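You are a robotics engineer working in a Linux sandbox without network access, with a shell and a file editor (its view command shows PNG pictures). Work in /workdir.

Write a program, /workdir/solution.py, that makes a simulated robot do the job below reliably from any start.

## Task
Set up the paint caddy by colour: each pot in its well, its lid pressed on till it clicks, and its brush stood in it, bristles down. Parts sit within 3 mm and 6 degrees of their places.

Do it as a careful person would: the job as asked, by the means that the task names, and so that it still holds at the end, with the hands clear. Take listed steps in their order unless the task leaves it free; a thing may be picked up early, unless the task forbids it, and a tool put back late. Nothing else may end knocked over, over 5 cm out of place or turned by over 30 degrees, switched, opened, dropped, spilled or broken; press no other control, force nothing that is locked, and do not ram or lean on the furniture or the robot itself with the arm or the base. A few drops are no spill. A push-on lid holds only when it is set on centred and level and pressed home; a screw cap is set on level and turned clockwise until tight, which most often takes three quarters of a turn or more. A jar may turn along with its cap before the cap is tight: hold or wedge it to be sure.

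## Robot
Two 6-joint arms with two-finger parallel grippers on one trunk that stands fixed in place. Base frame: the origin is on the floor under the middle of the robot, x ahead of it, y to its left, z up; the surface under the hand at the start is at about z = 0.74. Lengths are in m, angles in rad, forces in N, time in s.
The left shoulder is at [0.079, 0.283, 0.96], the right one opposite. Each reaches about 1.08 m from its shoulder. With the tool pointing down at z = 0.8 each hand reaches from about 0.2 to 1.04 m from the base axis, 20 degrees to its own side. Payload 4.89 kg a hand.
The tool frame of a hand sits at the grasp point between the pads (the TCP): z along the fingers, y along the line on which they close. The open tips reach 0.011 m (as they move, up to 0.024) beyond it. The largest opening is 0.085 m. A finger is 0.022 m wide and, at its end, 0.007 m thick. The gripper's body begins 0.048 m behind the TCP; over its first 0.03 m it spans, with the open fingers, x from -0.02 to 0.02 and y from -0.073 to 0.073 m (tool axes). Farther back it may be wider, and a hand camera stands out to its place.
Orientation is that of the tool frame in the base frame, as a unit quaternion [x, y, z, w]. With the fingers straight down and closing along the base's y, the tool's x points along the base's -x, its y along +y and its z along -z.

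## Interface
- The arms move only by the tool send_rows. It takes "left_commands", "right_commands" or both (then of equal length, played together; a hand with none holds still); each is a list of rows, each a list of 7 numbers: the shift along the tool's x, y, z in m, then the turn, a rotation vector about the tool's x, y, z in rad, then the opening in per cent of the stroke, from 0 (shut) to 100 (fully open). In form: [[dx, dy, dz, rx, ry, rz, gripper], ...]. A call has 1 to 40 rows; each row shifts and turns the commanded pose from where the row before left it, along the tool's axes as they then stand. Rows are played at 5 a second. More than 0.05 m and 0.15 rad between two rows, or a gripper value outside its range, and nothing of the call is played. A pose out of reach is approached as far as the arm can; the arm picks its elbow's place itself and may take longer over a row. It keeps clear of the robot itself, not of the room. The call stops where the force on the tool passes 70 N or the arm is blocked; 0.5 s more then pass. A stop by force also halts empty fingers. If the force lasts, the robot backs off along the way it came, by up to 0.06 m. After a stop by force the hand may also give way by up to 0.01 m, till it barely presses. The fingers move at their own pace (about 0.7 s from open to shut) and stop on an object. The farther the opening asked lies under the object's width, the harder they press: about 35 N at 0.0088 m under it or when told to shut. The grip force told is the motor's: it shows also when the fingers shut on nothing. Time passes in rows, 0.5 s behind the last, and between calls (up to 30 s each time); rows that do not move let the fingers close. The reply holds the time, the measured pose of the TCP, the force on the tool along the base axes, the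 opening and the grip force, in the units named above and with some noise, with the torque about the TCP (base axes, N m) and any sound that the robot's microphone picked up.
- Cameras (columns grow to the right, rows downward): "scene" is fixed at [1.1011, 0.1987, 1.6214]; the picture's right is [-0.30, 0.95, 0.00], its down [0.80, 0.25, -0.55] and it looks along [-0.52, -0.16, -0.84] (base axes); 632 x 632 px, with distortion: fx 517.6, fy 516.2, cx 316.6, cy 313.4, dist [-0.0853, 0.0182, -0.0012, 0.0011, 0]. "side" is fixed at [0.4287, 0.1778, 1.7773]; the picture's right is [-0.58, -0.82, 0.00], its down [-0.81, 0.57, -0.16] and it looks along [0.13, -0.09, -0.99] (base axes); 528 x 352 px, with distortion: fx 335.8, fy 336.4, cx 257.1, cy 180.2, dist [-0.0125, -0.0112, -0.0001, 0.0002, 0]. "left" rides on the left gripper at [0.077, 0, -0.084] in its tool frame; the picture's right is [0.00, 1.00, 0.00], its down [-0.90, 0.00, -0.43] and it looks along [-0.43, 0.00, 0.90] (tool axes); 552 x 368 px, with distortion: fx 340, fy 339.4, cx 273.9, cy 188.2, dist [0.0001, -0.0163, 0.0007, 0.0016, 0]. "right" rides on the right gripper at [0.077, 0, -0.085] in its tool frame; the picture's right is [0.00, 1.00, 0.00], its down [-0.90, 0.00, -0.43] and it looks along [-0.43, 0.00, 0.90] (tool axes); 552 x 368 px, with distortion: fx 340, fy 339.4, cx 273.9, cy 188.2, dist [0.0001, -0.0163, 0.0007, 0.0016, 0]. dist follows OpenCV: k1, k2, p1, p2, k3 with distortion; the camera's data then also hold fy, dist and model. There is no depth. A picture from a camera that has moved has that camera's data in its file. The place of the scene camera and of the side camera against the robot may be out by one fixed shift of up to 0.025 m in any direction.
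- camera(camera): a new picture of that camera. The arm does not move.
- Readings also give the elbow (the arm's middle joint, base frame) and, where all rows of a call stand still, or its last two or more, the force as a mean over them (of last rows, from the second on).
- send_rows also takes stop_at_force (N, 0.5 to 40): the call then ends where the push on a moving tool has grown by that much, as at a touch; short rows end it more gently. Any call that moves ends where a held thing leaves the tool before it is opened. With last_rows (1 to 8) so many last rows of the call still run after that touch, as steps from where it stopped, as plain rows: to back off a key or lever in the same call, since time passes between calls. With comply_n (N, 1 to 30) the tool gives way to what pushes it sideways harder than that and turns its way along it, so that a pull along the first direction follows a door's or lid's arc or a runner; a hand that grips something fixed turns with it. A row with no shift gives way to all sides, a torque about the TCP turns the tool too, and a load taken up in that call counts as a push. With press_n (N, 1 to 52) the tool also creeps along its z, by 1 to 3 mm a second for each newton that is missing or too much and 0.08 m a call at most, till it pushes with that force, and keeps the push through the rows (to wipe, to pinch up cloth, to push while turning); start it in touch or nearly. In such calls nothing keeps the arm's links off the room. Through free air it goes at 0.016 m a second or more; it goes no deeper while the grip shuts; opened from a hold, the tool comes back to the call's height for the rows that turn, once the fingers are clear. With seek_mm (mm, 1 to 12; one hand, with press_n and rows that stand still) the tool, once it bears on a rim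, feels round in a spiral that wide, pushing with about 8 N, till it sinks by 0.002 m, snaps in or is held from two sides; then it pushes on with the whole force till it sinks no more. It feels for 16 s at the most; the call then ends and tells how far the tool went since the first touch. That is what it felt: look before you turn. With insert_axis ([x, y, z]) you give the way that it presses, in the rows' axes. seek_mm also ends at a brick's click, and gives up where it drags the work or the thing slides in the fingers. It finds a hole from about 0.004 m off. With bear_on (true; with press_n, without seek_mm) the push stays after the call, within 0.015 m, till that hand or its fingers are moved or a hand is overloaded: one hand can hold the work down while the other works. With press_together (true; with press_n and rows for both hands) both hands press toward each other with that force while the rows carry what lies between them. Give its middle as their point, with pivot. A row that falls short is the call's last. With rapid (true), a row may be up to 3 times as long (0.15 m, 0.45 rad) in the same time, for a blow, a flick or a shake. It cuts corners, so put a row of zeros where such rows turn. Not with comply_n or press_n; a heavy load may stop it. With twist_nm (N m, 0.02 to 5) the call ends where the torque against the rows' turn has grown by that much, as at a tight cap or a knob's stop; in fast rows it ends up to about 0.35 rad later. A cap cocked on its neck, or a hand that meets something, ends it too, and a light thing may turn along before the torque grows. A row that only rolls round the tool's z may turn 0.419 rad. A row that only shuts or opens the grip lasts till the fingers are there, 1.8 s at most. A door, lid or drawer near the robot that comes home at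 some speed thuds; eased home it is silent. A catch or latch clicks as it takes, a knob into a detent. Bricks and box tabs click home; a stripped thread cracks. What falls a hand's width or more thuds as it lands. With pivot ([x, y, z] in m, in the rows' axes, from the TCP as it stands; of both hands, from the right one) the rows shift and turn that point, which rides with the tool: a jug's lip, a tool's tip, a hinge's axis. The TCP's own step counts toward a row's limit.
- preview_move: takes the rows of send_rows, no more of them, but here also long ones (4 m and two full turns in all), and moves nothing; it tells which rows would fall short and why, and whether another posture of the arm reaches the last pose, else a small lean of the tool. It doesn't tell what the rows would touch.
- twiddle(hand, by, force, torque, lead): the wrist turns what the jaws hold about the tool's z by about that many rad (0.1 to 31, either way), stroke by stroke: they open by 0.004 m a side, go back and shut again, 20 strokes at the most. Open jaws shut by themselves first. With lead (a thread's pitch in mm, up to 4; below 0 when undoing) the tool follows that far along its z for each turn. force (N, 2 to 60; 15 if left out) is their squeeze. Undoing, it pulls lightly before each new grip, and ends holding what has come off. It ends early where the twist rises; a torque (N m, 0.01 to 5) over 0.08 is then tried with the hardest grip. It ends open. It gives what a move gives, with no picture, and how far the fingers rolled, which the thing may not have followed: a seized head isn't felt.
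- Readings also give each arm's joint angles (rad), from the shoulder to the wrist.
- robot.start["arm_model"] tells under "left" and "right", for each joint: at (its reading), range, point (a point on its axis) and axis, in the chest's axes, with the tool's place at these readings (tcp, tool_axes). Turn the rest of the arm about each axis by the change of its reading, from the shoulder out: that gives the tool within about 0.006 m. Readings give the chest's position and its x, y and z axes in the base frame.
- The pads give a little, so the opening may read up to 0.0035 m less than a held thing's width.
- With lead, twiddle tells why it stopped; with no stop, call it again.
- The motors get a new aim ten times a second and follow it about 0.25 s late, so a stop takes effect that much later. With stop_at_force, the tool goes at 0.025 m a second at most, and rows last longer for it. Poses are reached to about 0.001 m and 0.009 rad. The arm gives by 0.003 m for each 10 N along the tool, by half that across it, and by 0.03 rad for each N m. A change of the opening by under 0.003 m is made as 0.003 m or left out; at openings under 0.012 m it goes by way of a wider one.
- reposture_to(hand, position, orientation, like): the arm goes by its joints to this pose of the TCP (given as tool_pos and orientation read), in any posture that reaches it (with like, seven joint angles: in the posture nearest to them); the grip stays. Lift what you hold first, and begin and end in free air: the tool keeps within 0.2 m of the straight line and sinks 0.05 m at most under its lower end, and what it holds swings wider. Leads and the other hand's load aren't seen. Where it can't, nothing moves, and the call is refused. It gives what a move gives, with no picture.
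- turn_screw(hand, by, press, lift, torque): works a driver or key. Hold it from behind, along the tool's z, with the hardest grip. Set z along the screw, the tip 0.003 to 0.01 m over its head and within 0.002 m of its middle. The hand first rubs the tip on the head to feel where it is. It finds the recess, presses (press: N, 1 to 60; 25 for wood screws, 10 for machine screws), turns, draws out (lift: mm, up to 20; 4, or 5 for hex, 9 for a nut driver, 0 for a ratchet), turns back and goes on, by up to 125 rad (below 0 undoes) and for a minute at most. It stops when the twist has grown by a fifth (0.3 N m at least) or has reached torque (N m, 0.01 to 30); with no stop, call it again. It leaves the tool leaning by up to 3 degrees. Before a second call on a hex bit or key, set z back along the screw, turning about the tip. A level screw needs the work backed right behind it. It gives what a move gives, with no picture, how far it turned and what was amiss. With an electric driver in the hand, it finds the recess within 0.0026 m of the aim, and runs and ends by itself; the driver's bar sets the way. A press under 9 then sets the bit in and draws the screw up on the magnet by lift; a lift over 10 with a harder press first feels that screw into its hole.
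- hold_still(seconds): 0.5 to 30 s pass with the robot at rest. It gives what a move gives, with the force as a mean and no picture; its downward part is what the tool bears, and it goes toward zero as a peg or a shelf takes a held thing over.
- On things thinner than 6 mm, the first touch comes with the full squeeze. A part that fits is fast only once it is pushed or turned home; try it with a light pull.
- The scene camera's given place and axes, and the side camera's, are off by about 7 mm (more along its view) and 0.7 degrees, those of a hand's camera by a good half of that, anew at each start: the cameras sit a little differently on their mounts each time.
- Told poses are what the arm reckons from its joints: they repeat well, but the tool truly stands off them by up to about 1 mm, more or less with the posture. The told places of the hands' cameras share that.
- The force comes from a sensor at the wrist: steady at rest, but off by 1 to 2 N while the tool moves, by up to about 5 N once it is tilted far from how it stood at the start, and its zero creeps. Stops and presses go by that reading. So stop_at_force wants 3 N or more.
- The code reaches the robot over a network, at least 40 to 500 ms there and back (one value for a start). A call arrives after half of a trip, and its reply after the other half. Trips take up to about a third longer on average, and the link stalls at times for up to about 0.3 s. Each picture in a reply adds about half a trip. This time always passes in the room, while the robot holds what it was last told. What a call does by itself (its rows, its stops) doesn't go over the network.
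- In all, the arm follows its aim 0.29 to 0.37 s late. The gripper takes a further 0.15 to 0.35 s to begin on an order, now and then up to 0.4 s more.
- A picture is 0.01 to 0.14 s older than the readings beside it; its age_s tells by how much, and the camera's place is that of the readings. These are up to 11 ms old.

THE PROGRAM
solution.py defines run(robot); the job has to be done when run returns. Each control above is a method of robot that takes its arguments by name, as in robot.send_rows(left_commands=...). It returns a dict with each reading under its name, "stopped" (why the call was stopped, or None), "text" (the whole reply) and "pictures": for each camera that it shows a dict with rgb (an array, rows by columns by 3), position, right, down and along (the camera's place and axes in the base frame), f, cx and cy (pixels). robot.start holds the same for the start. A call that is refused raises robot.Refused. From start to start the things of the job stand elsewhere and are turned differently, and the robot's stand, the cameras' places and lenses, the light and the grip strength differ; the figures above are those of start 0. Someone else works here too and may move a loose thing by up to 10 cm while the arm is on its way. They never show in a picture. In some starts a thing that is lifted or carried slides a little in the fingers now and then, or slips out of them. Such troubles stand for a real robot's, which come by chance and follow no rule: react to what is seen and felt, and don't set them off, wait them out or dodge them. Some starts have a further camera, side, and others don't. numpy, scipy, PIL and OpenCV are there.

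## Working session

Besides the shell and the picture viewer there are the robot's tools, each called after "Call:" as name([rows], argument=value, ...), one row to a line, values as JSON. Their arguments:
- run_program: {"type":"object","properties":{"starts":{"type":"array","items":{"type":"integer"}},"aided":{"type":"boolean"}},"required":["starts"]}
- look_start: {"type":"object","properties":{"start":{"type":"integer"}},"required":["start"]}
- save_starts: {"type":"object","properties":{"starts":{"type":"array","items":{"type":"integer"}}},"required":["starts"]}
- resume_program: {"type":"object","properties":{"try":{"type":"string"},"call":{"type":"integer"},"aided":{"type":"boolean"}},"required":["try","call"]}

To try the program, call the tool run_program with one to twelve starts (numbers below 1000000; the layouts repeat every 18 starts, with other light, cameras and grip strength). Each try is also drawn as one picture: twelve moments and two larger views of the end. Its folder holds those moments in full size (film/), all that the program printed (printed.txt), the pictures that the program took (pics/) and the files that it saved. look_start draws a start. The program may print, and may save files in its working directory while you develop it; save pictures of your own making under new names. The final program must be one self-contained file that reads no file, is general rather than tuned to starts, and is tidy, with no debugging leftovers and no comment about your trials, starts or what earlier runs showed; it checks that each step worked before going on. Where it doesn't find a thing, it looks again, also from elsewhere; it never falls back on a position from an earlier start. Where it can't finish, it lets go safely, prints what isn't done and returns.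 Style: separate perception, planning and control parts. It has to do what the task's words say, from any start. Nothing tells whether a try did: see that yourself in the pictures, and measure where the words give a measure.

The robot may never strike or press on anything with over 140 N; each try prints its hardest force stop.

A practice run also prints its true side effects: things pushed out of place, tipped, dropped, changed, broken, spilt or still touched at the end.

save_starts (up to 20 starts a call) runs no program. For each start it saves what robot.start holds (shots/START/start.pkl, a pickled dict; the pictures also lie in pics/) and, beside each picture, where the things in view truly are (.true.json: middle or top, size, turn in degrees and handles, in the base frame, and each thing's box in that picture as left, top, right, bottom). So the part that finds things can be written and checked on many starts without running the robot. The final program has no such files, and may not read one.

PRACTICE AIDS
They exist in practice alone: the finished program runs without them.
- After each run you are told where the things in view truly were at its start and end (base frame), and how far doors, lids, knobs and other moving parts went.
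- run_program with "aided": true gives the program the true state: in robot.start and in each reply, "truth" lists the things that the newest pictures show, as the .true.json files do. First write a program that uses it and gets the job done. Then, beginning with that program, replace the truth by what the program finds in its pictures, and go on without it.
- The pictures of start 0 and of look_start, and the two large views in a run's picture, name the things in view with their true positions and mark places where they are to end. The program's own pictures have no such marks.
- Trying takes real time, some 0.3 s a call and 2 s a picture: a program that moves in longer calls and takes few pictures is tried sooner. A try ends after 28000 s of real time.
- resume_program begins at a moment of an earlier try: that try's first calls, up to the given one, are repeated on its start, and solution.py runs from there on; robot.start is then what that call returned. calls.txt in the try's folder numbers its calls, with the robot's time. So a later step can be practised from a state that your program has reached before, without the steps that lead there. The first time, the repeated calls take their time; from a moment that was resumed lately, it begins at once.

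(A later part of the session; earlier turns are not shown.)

View /workdir/runs/017_start5/film.png

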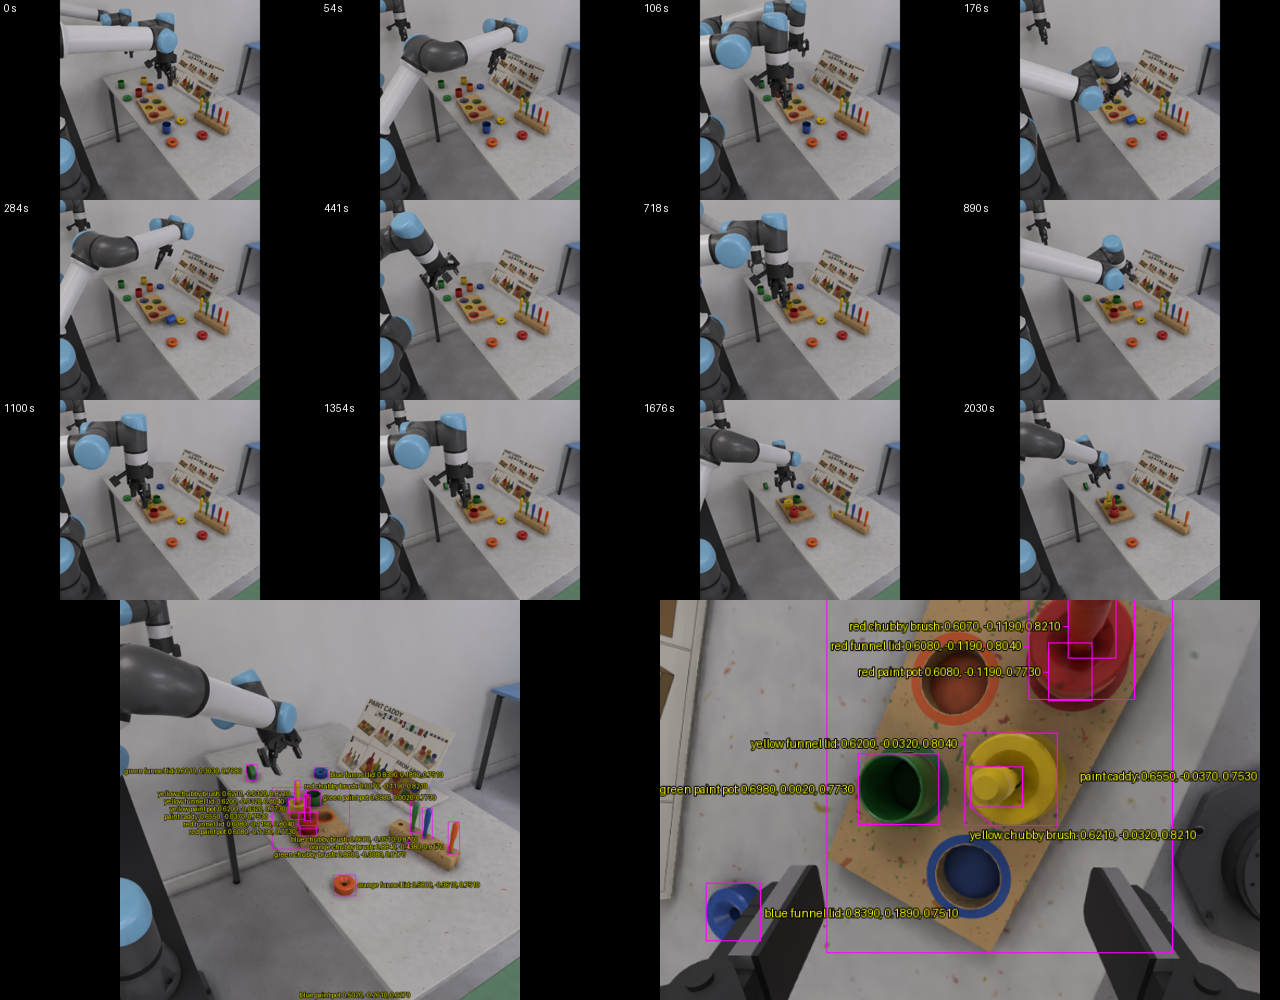

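```bash
cd /workdir; ls; wc -l src/*.py dev/hooks.py; cat build.sh; cat src/a_model.py
```

```text
build.sh
dev
out
pics
runs
shots
solution.py
src
src_v1
start0
  233 src/a_model.py
  807 src/b_see.py
  362 src/c_plan.py
  490 src/d_control.py
  111 dev/hooks.py
 2003 total
#!/bin/bash
# usage: build.sh [dev [cut seed dropdict]]
cd /workdir
cat src/a_model.py src/b_see.py src/c_plan.py src/d_control.py > solution.py
if [ "$1" = dev ]; then sed "s/^_CUT=10; _SEED=1; _DROP={}/_CUT=${2:-10}; _SEED=${3:-1}; _DROP=dict(${4})/" dev/hooks.py >> solution.py; fi
python -c "import ast;ast.parse(open('solution.py').read())" && wc -l solution.py
"""Set up the paint caddy by colour: pots into their wells, lids clicked on, brushes stood in.

The file has four parts: the model of the things, perception, planning and control.
Lengths are in metres, angles in radians, forces in newtons; all places are in the base frame.
"""

from contextlib import suppress
from copy import copy
from dataclasses import dataclass, field, replace
from itertools import product

import cv2
import numpy as np
from scipy.spatial.transform import Rotation

# =============================================================================================
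# Model
# =============================================================================================

UP = np.array([0.0, 0.0, 1.0])
TABLE_Z = 0.74
COLOURS = ("red", "yellow", "blue", "orange", "green")

CADDY_HALF_SIZE = (0.135, 0.080)
CADDY_HEIGHT = 0.026
RING_RADIUS = 0.034
RACK_HALF_SIZE = (0.112, 0.021)
RACK_HEIGHT = 0.046
RACK_FLOOR = 0.006


class Trouble(Exception):
    """A step did not go as planned."""


@dataclass(frozen=True, eq=False)
class Shape:
    """A round part. Heights count from its foot along its axis."""

    name: str
    height: float
    radius: float
    profile: tuple      # (radius, height) corners of its coloured outside, from the foot up
    mouth: tuple        # (radius, height, normal of the face round it) of its dark opening
    grip_height: float  # where the pads take it
    seat: float         # height of its foot over the table once it is in place


POT = Shape("pot", 0.055, 0.025, ((0.0235, 0.0), (0.025, 0.0015), (0.025, 0.055)),
            (0.023, 0.055, (0.0, 1.0)), 0.043, 0.006)
LID = Shape("lid", 0.022, 0.0285, ((0.0285, 0.0), (0.0284, 0.0198), (0.0262, 0.022)),
            (0.007, 0.013, (-0.64, 0.77)), 0.0145, 0.053)
BRUSH = Shape("brush", 0.142, 0.0085,
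              ((0.0058, 0.047), (0.0057, 0.076), (0.0083, 0.1), (0.0083, 0.135), (0.0049, 0.142)),
              (), 0.121, 0.009)
STACK = (POT, LID, BRUSH)
ALL_KEYS = [(shape, colour) for shape in STACK for colour in COLOURS]
RING = Shape("ring", 0.0, RING_RADIUS, (), (), 0.0, CADDY_HEIGHT)


@dataclass(frozen=True, eq=False)
class Pose:
    """Place and axes (as columns) of a tool, or arrays of them."""

    position: np.ndarray
    axes: np.ndarray

    def __getitem__(self, index):
        return Pose(self.position[index], self.axes[index])

    def shifted(self, by):
        position = self.position + by
        return Pose(position, np.broadcast_to(self.axes, position.shape + (3,)))

    def turned(self, turn, about):
        return Pose(about + turn @ (self.position - about), turn @ self.axes)

    def to_base(self, points):
        return self.position[..., None, :] + points @ np.swapaxes(self.axes, -1, -2)

    def to_tool(self, points):
        return (points - self.position[..., None, :]) @ self.axes


@dataclass(frozen=True, eq=False)
class Solid:
    """A box, or a cylinder along its third axis."""

    centre: np.ndarray
    axes: np.ndarray
    half_size: tuple
    cylinder: bool = False

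    def distance(self, points):
        local = np.abs((points - self.centre) @ self.axes)
        if self.cylinder:
            local = np.stack([norm(local[..., :2]), local[..., 2]], axis=-1)
        beyond = local - self.half_size
        return norm(np.maximum(beyond, 0)) + np.minimum(beyond.max(axis=-1), 0)


@dataclass(frozen=True, eq=False)
class Part:
    """A pot, lid or brush somewhere."""

    shape: Shape
    colour: str
    foot: np.ndarray
    axis: np.ndarray = field(default_factory=UP.copy)

    def __str__(self):
        return f"{self.colour} {self.shape.name}"

    @property
    def key(self):
        return self.shape, self.colour

    @property
    def middle(self):
        return self.at(self.shape.height / 2)

    @property
    def tilt(self):
        return angle_between(self.axis, UP)

    @property
    def lowest(self):
        ends = min(self.foot[2], self.at(self.shape.height)[2])
        return max(ends - self.shape.radius * np.sin(self.tilt), TABLE_Z)

    @property
    def solid(self):
        return Solid(self.middle, turn_onto(UP, self.axis),
                     (self.shape.radius, self.shape.height / 2), cylinder=True)

    def at(self, height):
        return self.foot + height * self.axis

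    def matches(self, other, shift, turn):
        return norm(self.middle - other.middle) < shift and angle_between(self.axis, other.axis) < turn

    def carried(self, start, end):
        """Where the part gets to when a tool that holds it goes from start to end."""
        turn = end.axes @ start.axes.T
        return replace(self, foot=end.position + turn @ (self.foot - start.position),
                       axis=turn @ self.axis)


def endwise(part, axes):
    """Whether a tool with these axes closes on a part's ends rather than on its sides."""
    return abs(dot(part.axis, axes[:, 1])) > 0.7


def span(part, axes):
    """A part's width between the pads of a tool with these axes."""
    return part.shape.height if endwise(part, axes) else 2 * part.shape.radius


def centred(part, tool):
    """A part as it sits once the pads have closed on it."""
    closing = tool.axes[:, 1]
    along = dot(part.axis, closing) * closing
    axis = unit(along if endwise(part, tool.axes) else part.axis - along)
    middle = part.middle - dot(part.middle - tool.position, closing) * closing
    return replace(part, foot=middle - part.shape.height / 2 * axis, axis=axis)


def dot(a, b):
    return np.sum(a * b, axis=-1)


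def norm(v):
    return np.linalg.norm(v, axis=-1)


def unit(v):
    return v / (norm(v)[..., None] + 1e-12)


def level(v):
    return v * [1.0, 1.0, 0.0]


def angle_between(a, b):
    return np.arccos(np.clip(dot(a, b), -1.0, 1.0))


def wrapped(angle):
    return (angle + np.pi) % (2 * np.pi) - np.pi


def turn_by(vector):
    return Rotation.from_rotvec(vector).as_matrix()


def vector_of(turn):
    return Rotation.from_matrix(turn).as_rotvec()


def turn_onto(a, b):
    """The least turn that takes direction a to direction b."""
    about = np.cross(a, b)
    if norm(about) < 1e-9:
        about = np.cross(a, [1.0, 0.0, 0.0])
    return turn_by(unit(about) * angle_between(a, b))


def circle(count):
    """Unit vectors evenly round the vertical."""
    angles = np.arange(count) * 2 * np.pi / count
    return np.stack([np.cos(angles), np.sin(angles), np.zeros(count)], axis=-1)


def grid(*ranges):
    return np.stack(np.meshgrid(*ranges, indexing="ij"), axis=-1).reshape(-1, len(ranges))


def block_round(points, half_size, height):
    """A box on the table, centred on some points and lying along them."""
    spread = level(points - points.mean(axis=0))
    along = np.linalg.svd(spread)[2][0]
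    axes = np.column_stack([along, np.cross(UP, along), UP])
    local = points @ axes
    centre = level(axes @ (local.min(axis=0) + local.max(axis=0)) / 2)
    return Solid(centre + (TABLE_Z + height / 2) * UP, axes, (*half_size, height / 2))


def tip_depth(width):
    """How far the finger tips reach beyond the TCP at an opening."""
    link = 0.057
    sine = 0.652 - (0.085 - width) / (2 * link)
    return 0.011 + link * (np.sqrt(1 - sine ** 2) - np.sqrt(1 - 0.652 ** 2))
```

```bash
cd /workdir; sed -n 1,420p src/b_see.py
```

```text
# =============================================================================================
# Perception
# =============================================================================================

WOOD, PLAIN, HIDDEN = 5, 6, 7
HUES = {"red": (-20, 7), "orange": (7, 25), "yellow": (41, 70), "green": (90, 165),
        "blue": (200, 250)}
PAINT = {"red": (0.96, 0.19, 0.19), "orange": (1.17, 0.42, 0.16), "yellow": (1.2, 0.98, 0.2),
         "green": (0.24, 0.7, 0.28), "blue": (0.22, 0.43, 1.03)}


def finger_corners(tool, width):
    tip, half = tip_depth(width), width / 2
    pad = grid((-0.014, 0.014), (half - 0.003, half + 0.015), (tip - 0.04, tip + 0.004))
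    link = grid((-0.02, 0.02), (half - 0.003, half + 0.04), (tip - 0.065, tip - 0.032))
    return [tool.to_base(box * [1, side, 1]) for box in (pad, link) for side in (-1, 1)]


def part_corners(part, margin=0.001):
    rim = (part.shape.radius + margin) * circle(16) @ turn_onto(UP, part.axis).T
    return np.vstack([part.at(-margin) + rim, part.at(part.shape.height + margin) + rim])


def face_points(card):
    shares = grid(np.linspace(-1, 1, 7), np.linspace(-1, 1, 41), [1])
    points = card.centre + shares * card.half_size @ card.axes.T
    return points[points[:, 2] > TABLE_Z + 0.005]


class View:
    """A hand camera's picture, white-balanced and sorted into colours."""

    def __init__(self, picture, tool, width, mount, white=None):
        self.tool, self.width = tool, width
        self.focal = np.array([picture["f"], picture.get("fy", picture["f"])])
        self.centre = np.array([picture["cx"], picture["cy"]])
        self.distortion = np.array(picture.get("dist", np.zeros(5)), float)
        u, _, vt = np.linalg.svd(np.array([picture[k] for k in ("right", "down", "along")]).T)
        self.told = Pose(np.array(picture["position"], float), u @ vt)
        self.remount(mount)

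        rgb = picture["rgb"].astype(np.float32)
        self.white = self._white(rgb, white)
        self.rgb = cv2.GaussianBlur(rgb, (0, 0), 0.6) / self.white
        self.brightness = self.rgb.max(axis=2)
        self.fingers = self._cover(finger_corners(tool, width))
        self.labels = self._labels()

    def remount(self, mount):
        """Correct the told camera pose by a shift and a turn in its own axes."""
        self.eye = self.told.position + self.told.axes @ mount[:3]
        self.axes = self.told.axes @ turn_by(mount[3:])

    @staticmethod
    def _white(rgb, before):
        pixels = rgb[::4, ::4].reshape(-1, 3)
        top = pixels.max(axis=1)
        grey = pixels[(pixels.min(axis=1) > 0.78 * top) & (top > 70)]
        if before is None:
            return np.median(grey if len(grey) else pixels, axis=0)
        if len(grey) < 0.2 * len(pixels):
            return before
        return before * np.median(grey / before)

    def _labels(self):
        hue, saturation, value = cv2.split(
            cv2.cvtColor(cv2.GaussianBlur(self.rgb, (0, 0), 0.6), cv2.COLOR_RGB2HSV))
        hue = np.where(hue > 300, hue - 360, hue)
        labels = np.where(self.fingers, HIDDEN, PLAIN).astype(np.uint8)
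        tinted = (saturation > 0.25) & (saturation * value > 0.06)
        labels[tinted & (hue > 25) & (hue < 45)] = WOOD
        for index, colour in enumerate(COLOURS):
            low, high = HUES[colour]
            least = 0.47 if colour == "yellow" else 0.33
            labels[tinted & (hue > low) & (hue <= high) & (saturation > least)] = index
        return labels

    def _cover(self, bodies):
        """The pixels that some convex bodies cover."""
        mask = np.zeros(self.brightness.shape, np.uint8)
        for corners in bodies:
            cv2.fillConvexPoly(mask, cv2.convexHull(self.project(corners).astype(np.int32)), 1)
        return mask > 0

    def hide(self, part):
        self.labels[self._cover([part_corners(part)])] = HIDDEN

    def ignoring(self, parts, card, colour):
        """A copy that hides the card, and these parts except where colour lies in front of them."""
        bodies = [part_corners(part, 0.003) for part in parts]
        alike = [body for body, part in zip(bodies, parts)
                 if norm(unit(np.array(PAINT[part.colour])) - unit(np.array(PAINT[colour]))) < 0.2]
        alike += [face_points(card)] if card else []
        hidden = self._cover(alike) | self._cover(bodies) & (self.labels != COLOURS.index(colour))
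        view = copy(self)
        view.labels = np.where(hidden, HIDDEN, self.labels)
        return view

    def share_in_sight(self, poses, points, width, held):
        """The share of some points that this camera would see from each of several tool poses.

        held is what the fingers hold, placed as if the tool stood where it did for this picture.
        """
        bodies = finger_corners(self.tool, width) + ([part_corners(held)] if held else [])
        clear = ~self._cover(bodies)
        return self._lookup(clear, self.tool.to_base(poses.to_tool(points)), False).mean(axis=-1)

    def project(self, points):
        local = (points - self.eye) @ self.axes
        flat = np.clip(local[..., :2] / np.maximum(local[..., 2:], 1e-3), -1.5, 1.5)
        x, y = flat[..., 0], flat[..., 1]
        k1, k2, p1, p2, k3 = self.distortion
        r2 = x * x + y * y
        scale = 1 + r2 * (k1 + r2 * (k2 + r2 * k3))
        bent = np.stack([x * scale + 2 * p1 * x * y + p2 * (r2 + 2 * x * x),
                         y * scale + 2 * p2 * x * y + p1 * (r2 + 2 * y * y)], axis=-1)
        return bent * self.focal + self.centre

    def rays(self, pixels):
        matrix = np.eye(3)
        matrix[[0, 1], [0, 1]], matrix[:2, 2] = self.focal, self.centre
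        flat = cv2.undistortPoints(np.asarray(pixels, float).reshape(-1, 1, 2), matrix,
                                   self.distortion).reshape(-1, 2)
        return unit(np.c_[flat, np.ones(len(flat))] @ self.axes.T)

    def onto_height(self, pixels, z):
        rays = self.rays(pixels)
        return self.eye + rays * ((z - self.eye[2]) / np.minimum(rays[:, 2:], -0.05))

    def pixel_size(self, points):
        """Metres for each pixel at these points."""
        return np.maximum((points - self.eye) @ self.axes[:, 2], 1e-3) / self.focal[0]

    def _lookup(self, image, points, outside):
        column, row = np.moveaxis(np.rint(self.project(points)).astype(int), -1, 0)
        height, width = image.shape
        inside = (column > 0) & (column < width - 1) & (row > 0) & (row < height - 1)
        return np.where(inside, image[row.clip(0, height - 1), column.clip(0, width - 1)], outside)

    def labels_at(self, points):
        return self._lookup(self.labels, points, HIDDEN)

    def fingers_at(self, points):
        return self._lookup(self.fingers, points, False)

    def brightness_at(self, points):
        return self._lookup(self.brightness, points, 0.0)

    def rgb_at(self, points):
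        pixels = self.project(points).astype(np.float32)
        return cv2.remap(self.rgb, pixels[..., 0], pixels[..., 1], cv2.INTER_CUBIC,
                         borderMode=cv2.BORDER_REPLICATE)

    def blobs(self, colour, least=60):
        """The pixels (column, row) of each patch of a colour, with its holes filled."""
        mask = (self.labels == COLOURS.index(colour)).astype(np.uint8)
        mask = cv2.morphologyEx(mask, cv2.MORPH_OPEN, np.ones((3, 3), np.uint8))
        borders, _ = cv2.findContours(mask, cv2.RETR_EXTERNAL, cv2.CHAIN_APPROX_SIMPLE)
        patches = [np.argwhere(cv2.drawContours(0 * mask, [border], 0, 1, cv2.FILLED))[:, ::-1]
                   for border in borders]
        return [pixels for pixels in patches if len(pixels) >= least]


# ---- edges ----------------------------------------------------------------------------------

@dataclass
class Edges:
    """Points where a picture should show an edge, and the way across it, outward."""

    points: np.ndarray
    across: np.ndarray
    valid: np.ndarray


def _edges(eye, points, tangents, outward, valid):
    across = unit(np.cross(points - eye, tangents))
    return Edges(points, across * np.sign(dot(across, outward))[..., None], valid)


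def _eye_frame(feet, axes, eye):
    """The eye's height and distance from each axis, and directions round it from the eye's side."""
    height = dot(eye - feet, axes)
    sideways = eye - feet - height[:, None] * axes + 1e-7 * np.cross(axes, [0.3, 0.9, 0.1])
    toward = unit(sideways)
    beside = np.cross(axes, toward)

    def directions(azimuths):
        cos, sin = np.cos(azimuths)[..., None], np.sin(azimuths)[..., None]
        return (cos * toward[:, None] + sin * beside[:, None],
                cos * beside[:, None] - sin * toward[:, None])

    return height[:, None], norm(sideways)[:, None], directions


def _top_glares(shape, height, distance):
    """Whether the eye sees a flat top at so low an angle that it looks pale."""
    return (height > shape.height) & (height - shape.height < 0.65 * distance) & (not shape.mouth)


def outline_edges(shape, feet, axes, eye, count):
    """The silhouette of a shape in each of several poses."""
    height, distance, directions = _eye_frame(feet, axes, eye)
    foot, axis = feet[:, None], axes[:, None]
    corners = np.array(shape.profile)
    slopes = unit(np.diff(corners, axis=0))
    normals = np.vstack([(0, -1), slopes[:, ::-1] * (1, -1), (0, 1)])
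    pieces = []

    for (r, h), below, above in zip(corners, normals[:-1], normals[1:]):
        steps = max(8, int(count * np.sqrt(r / 0.025)))
        azimuths = (np.arange(steps)[None] + 0.5) * 2 * np.pi / steps
        radial, tangent = directions(azimuths)
        facing = [n[0] * (distance * np.cos(azimuths) - r) + n[1] * (height - h) > 0
                  for n in (below, above)]
        outward = (below + above)[0] * radial + (below + above)[1] * axis
        unclear = _top_glares(shape, height, distance) & (h == shape.height)
        pieces.append((foot + r * radial + h * axis, tangent, outward,
                       (facing[0] != facing[1]) & ~unclear))

    for start, end, slope, n in zip(corners[:-1], corners[1:], slopes, normals[1:-1]):
        steps = int(norm(end - start) * count / 0.2)
        if steps:
            r, h = (start + np.outer((np.arange(steps) + 0.5) / steps, end - start)).T
            cosine = (n[0] * r - n[1] * (height - h)) / (n[0] * distance)
            for side in (-1, 1):
                radial, _ = directions(side * np.arccos(np.clip(cosine, -1, 1)))
                pieces.append((foot + r[:, None] * radial + h[:, None] * axis,
                               slope[0] * radial + slope[1] * axis,
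                               n[0] * radial + n[1] * axis, np.abs(cosine) < 1))
    return _edges(eye, *(np.concatenate(column, axis=1) for column in zip(*pieces)))


def mouth_edges(shape, feet, axes, eye, count):
    """The rim of a shape's dark opening in each of several poses."""
    height, distance, directions = _eye_frame(feet, axes, eye)
    r, h, n = shape.mouth
    azimuths = (np.arange(count)[None] + 0.5) * 2 * np.pi / count
    radial, tangent = directions(azimuths)
    facing = n[0] * (distance * np.cos(azimuths) - r) + n[1] * (height - h)
    return _edges(eye, feet[:, None] + r * radial + h * axes[:, None], tangent, radial,
                  facing > 0.05 * np.hypot(height, distance))


def glare_edges(shape, feet, axes, eye, count):
    """The near rim of a shape's top, in those of several poses in which the top glares."""
    height, distance, directions = _eye_frame(feet, axes, eye)
    radial, tangent = directions(np.linspace(-0.9, 0.9, count // 4)[None])
    r, h = shape.profile[-1]
    return _edges(eye, feet[:, None] + r * radial + h * axes[:, None], tangent,
                  axes[:, None] - radial, _top_glares(shape, height, distance).repeat(count // 4, 1))


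def ring_edges(centre, eye, radius=RING_RADIUS, count=48):
    radial = circle(count)[None]
    return _edges(eye, centre + radius * radial, np.cross(UP, radial), radial,
                  np.ones((1, count), bool))


def trace(view, edges, colour, reach, kind):
    """Seek the real edge up to reach pixels across each expected one.

    At an "outline" the colour ends, at a "ring" it gives way to wood, and at a "mouth" or a
    "glare" it goes from dark to light.
    Gives the points and directions where one was found, how many metres outward it lies,
    and how many points were in view.
    """
    points, across = edges.points[edges.valid], edges.across[edges.valid]
    if not len(points):
        return points, across, np.zeros(0), 0
    step, gap = 0.5, 4
    offsets = np.arange(-reach - gap * step, reach + (gap + 0.5) * step, step)
    size = view.pixel_size(points)
    lines = points[:, None] + (offsets * size[:, None])[..., None] * across[:, None]
    rgb, labels = view.rgb_at(lines), view.labels_at(lines)
    change = rgb[:, gap + 2:2 - gap] - rgb[:, gap - 2:-gap - 2]
    inner, outer = labels[:, :-2 * gap], labels[:, 2 * gap:]
    index = COLOURS.index(colour)
    favour = 1.0
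    if kind in ("mouth", "glare"):
        strength, allowed = change.sum(axis=2) / np.sqrt(3), (inner != HIDDEN) & (outer != HIDDEN)
        favour = np.where(labels[:, 2 * gap + 2:] == index, 6.0, 1.0)
    elif kind == "ring":
        strength, allowed = norm(change), (inner == index) & (outer == WOOD)
    else:
        off_colour = norm(unit(rgb) - unit(np.array(PAINT[colour])))
        fades = off_colour[:, 2 * gap:] - off_colour[:, :-2 * gap] > 0.06
        strength = norm(change)
        allowed = fades & (inner != HIDDEN) & (outer != index) & (outer != HIDDEN)

    before, here, after = strength[:, :-2], strength[:, 1:-1], strength[:, 2:]
    peaks = (here >= before) & (here > after) & (here > 0.045) & allowed[:, 1:-1]
    nearness = favour / (1 + (offsets[gap + 1:-gap - 1] / reach) ** 2)
    best = np.arange(len(points)), np.argmax(peaks * here * nearness, axis=1)
    between = 0.5 * (before - after)[best] / np.minimum((before - 2 * here + after)[best], -1e-9)
    distance = (offsets[gap + 1 + best[1]] + step * between) * size
    middle = len(offsets) // 2
    in_view = np.all(labels[:, middle - gap:middle + gap + 1] != HIDDEN, axis=1)
    if kind == "outline":
        in_view &= ~view.fingers_at(lines[:, middle + gap])
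    found = peaks[best] & in_view
    return points[found], across[found], distance[found], int(in_view.sum())


def robust_step(jacobian, misfit, spread, so_far, tolerance):
    """Least-squares step that ignores outliers; misfits are in pixels, spread is the prior's."""
    step, weights = np.zeros(len(spread)), np.ones(len(misfit))
    prior = 0.3 / np.asarray(spread) ** 2
    for _ in range(8):
        weighted = jacobian.T * weights
        step = np.linalg.solve(weighted @ jacobian + np.diag(prior),
                               weighted @ misfit - prior * so_far)
        weights = 1 / (1 + ((misfit - jacobian @ step) / tolerance) ** 2) ** 2
    return step, misfit - jacobian @ step


# ---- pots, lids and brushes -----------------------------------------------------------------

FARTHEST_SHIFT = 0.14

# How freely a fit may shift a part along three axes and turn it about them.
STANDING = (0.01, 0.01, 0.0003, 1e-6, 1e-6, 1e-6)
SLIDING = (0.003, 0.003, 0.01, 0.003, 1e-6, 1e-6)
IN_GRIP = (0.003, 0.003, 0.01, 0.003, 0.2, 1e-6)
RESTING = (0.004, 0.004, 0.0005, 0.01, 0.01, 0.05)
ANY_POSE = (0.01, 0.01, 0.01, 0.2, 0.2, 0.2)


@dataclass
class Sighting:
    """A fitted part, and the shares of its edges that the pictures confirm or should have shown."""

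    part: Part
    outline: float
    mouth: float
    mouth_missing: float

    @property
    def score(self):
        return self.outline + self.mouth


def fit_part(views, part, spread, axes=np.eye(3), reaches=(6, 4, 2.5, 2.5)):
    """Move a part onto its edges; spread says how freely it shifts and turns about the axes."""
    kinds = [("outline", outline_edges, 1.0),
             ("mouth", mouth_edges, 1.5) if part.shape.mouth else ("glare", glare_edges, 1.0)]
    so_far = np.zeros(6)
    for reach in reaches:
        pivot = part.at(part.shape.grip_height)
        rows, misfits, origins, in_view = [], [], [], dict.fromkeys(("outline", "mouth", "glare"), 0)
        for view in views:
            for kind, expected, weight in kinds:
                edges = expected(part.shape, part.foot[None], part.axis[None], view.eye, 48)
                points, across, distance, count = trace(view, edges, part.colour, reach, kind)
                scale = weight / view.pixel_size(points)
                rows.append(np.c_[across @ axes, np.cross(points - pivot, across) @ axes]
                            * scale[:, None])
                misfits.append(distance * scale)
                origins += [kind] * len(points)
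                in_view[kind] += count
        step, left = robust_step(np.vstack(rows), np.concatenate(misfits), spread, so_far,
                                 0.4 * reach)
        so_far += step
        turn = turn_by(axes @ step[3:])
        part = replace(part, foot=pivot + axes @ step[:3] + turn @ (part.foot - pivot),
                       axis=turn @ part.axis)
    tolerance = max(1.5, 0.0007 / views[0].pixel_size(part.middle))
    confirmed = np.array(origins, str)[np.abs(left) < tolerance]
    outline, mouth = (np.sum(confirmed == kind) for kind in ("outline", "mouth"))
    mouth_due = max(in_view["mouth"], 30)
    return Sighting(part, outline / max(in_view["outline"], 30), mouth / mouth_due,
                    (in_view["mouth"] - mouth) / mouth_due)


def likeness(view, shape, colour, feet, axes, slack=0.0025):
    """How well the picture agrees with each of several poses of a part, up to 1."""
    index = COLOURS.index(colour)

    def agreement(edges, agrees):
        margin = np.maximum(slack, 2.2 * view.pixel_size(edges.points))[..., None] * edges.across
        inner, outer = edges.points - margin, edges.points + margin
        seen = edges.valid & (view.labels_at(inner) != HIDDEN) & (view.labels_at(outer) != HIDDEN)
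        return (np.sum(seen * agrees(inner, outer), axis=1)
                / np.maximum(seen.sum(axis=1), 0.6 * edges.valid.sum(axis=1) + 1))

    def colour_ends(inner, outer):
        return (view.labels_at(inner) == index) * 1.0 - (view.labels_at(outer) == index)

    def darker_inside(inner, outer):
        inside = view.brightness_at(inner)
        return (view.brightness_at(outer) > 1.25 * inside) & (inside < 0.7 * max(PAINT[colour]))

    score = agreement(outline_edges(shape, feet, axes, view.eye, 14), colour_ends)
    if shape.mouth:
        mouth = agreement(mouth_edges(shape, feet, axes, view.eye, 16), darker_inside)
        score += (mouth - score) * (0.6 if shape is POT else 0.35)
    return score


def mouth_darkness(view, part):
    """Brightness of a part's opening, as a share of that of its colour in full light."""
    radius, height, _ = part.shape.mouth
    spots = part.at(height) + 0.5 * radius * circle(8) @ turn_onto(UP, part.axis).T
    return np.median(view.brightness_at(spots)) / max(PAINT[part.colour])


def convincing(view, sighting, stacked=False):
    """Whether the picture really shows the part; stacked, it partly merges with its own colour."""
    part = sighting.part
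    least = {POT: 0.25, LID: 0.75, BRUSH: 0.7}[part.shape] * (0.45 if stacked else 1)
    if sighting.outline < least:
        return False
    return part.shape is BRUSH or (sighting.mouth > 0.68 and mouth_darkness(view, part) < 0.5)


def find_upright(view, shape, colour, z, near=None, stacked=False):
    """Sightings of an upright part with its foot at height z, the best first."""
    found = []
    sighted_at = z + (shape.mouth[1] if shape.mouth else shape.grip_height)
    cell = 0.002 if shape is BRUSH else 0.003
```

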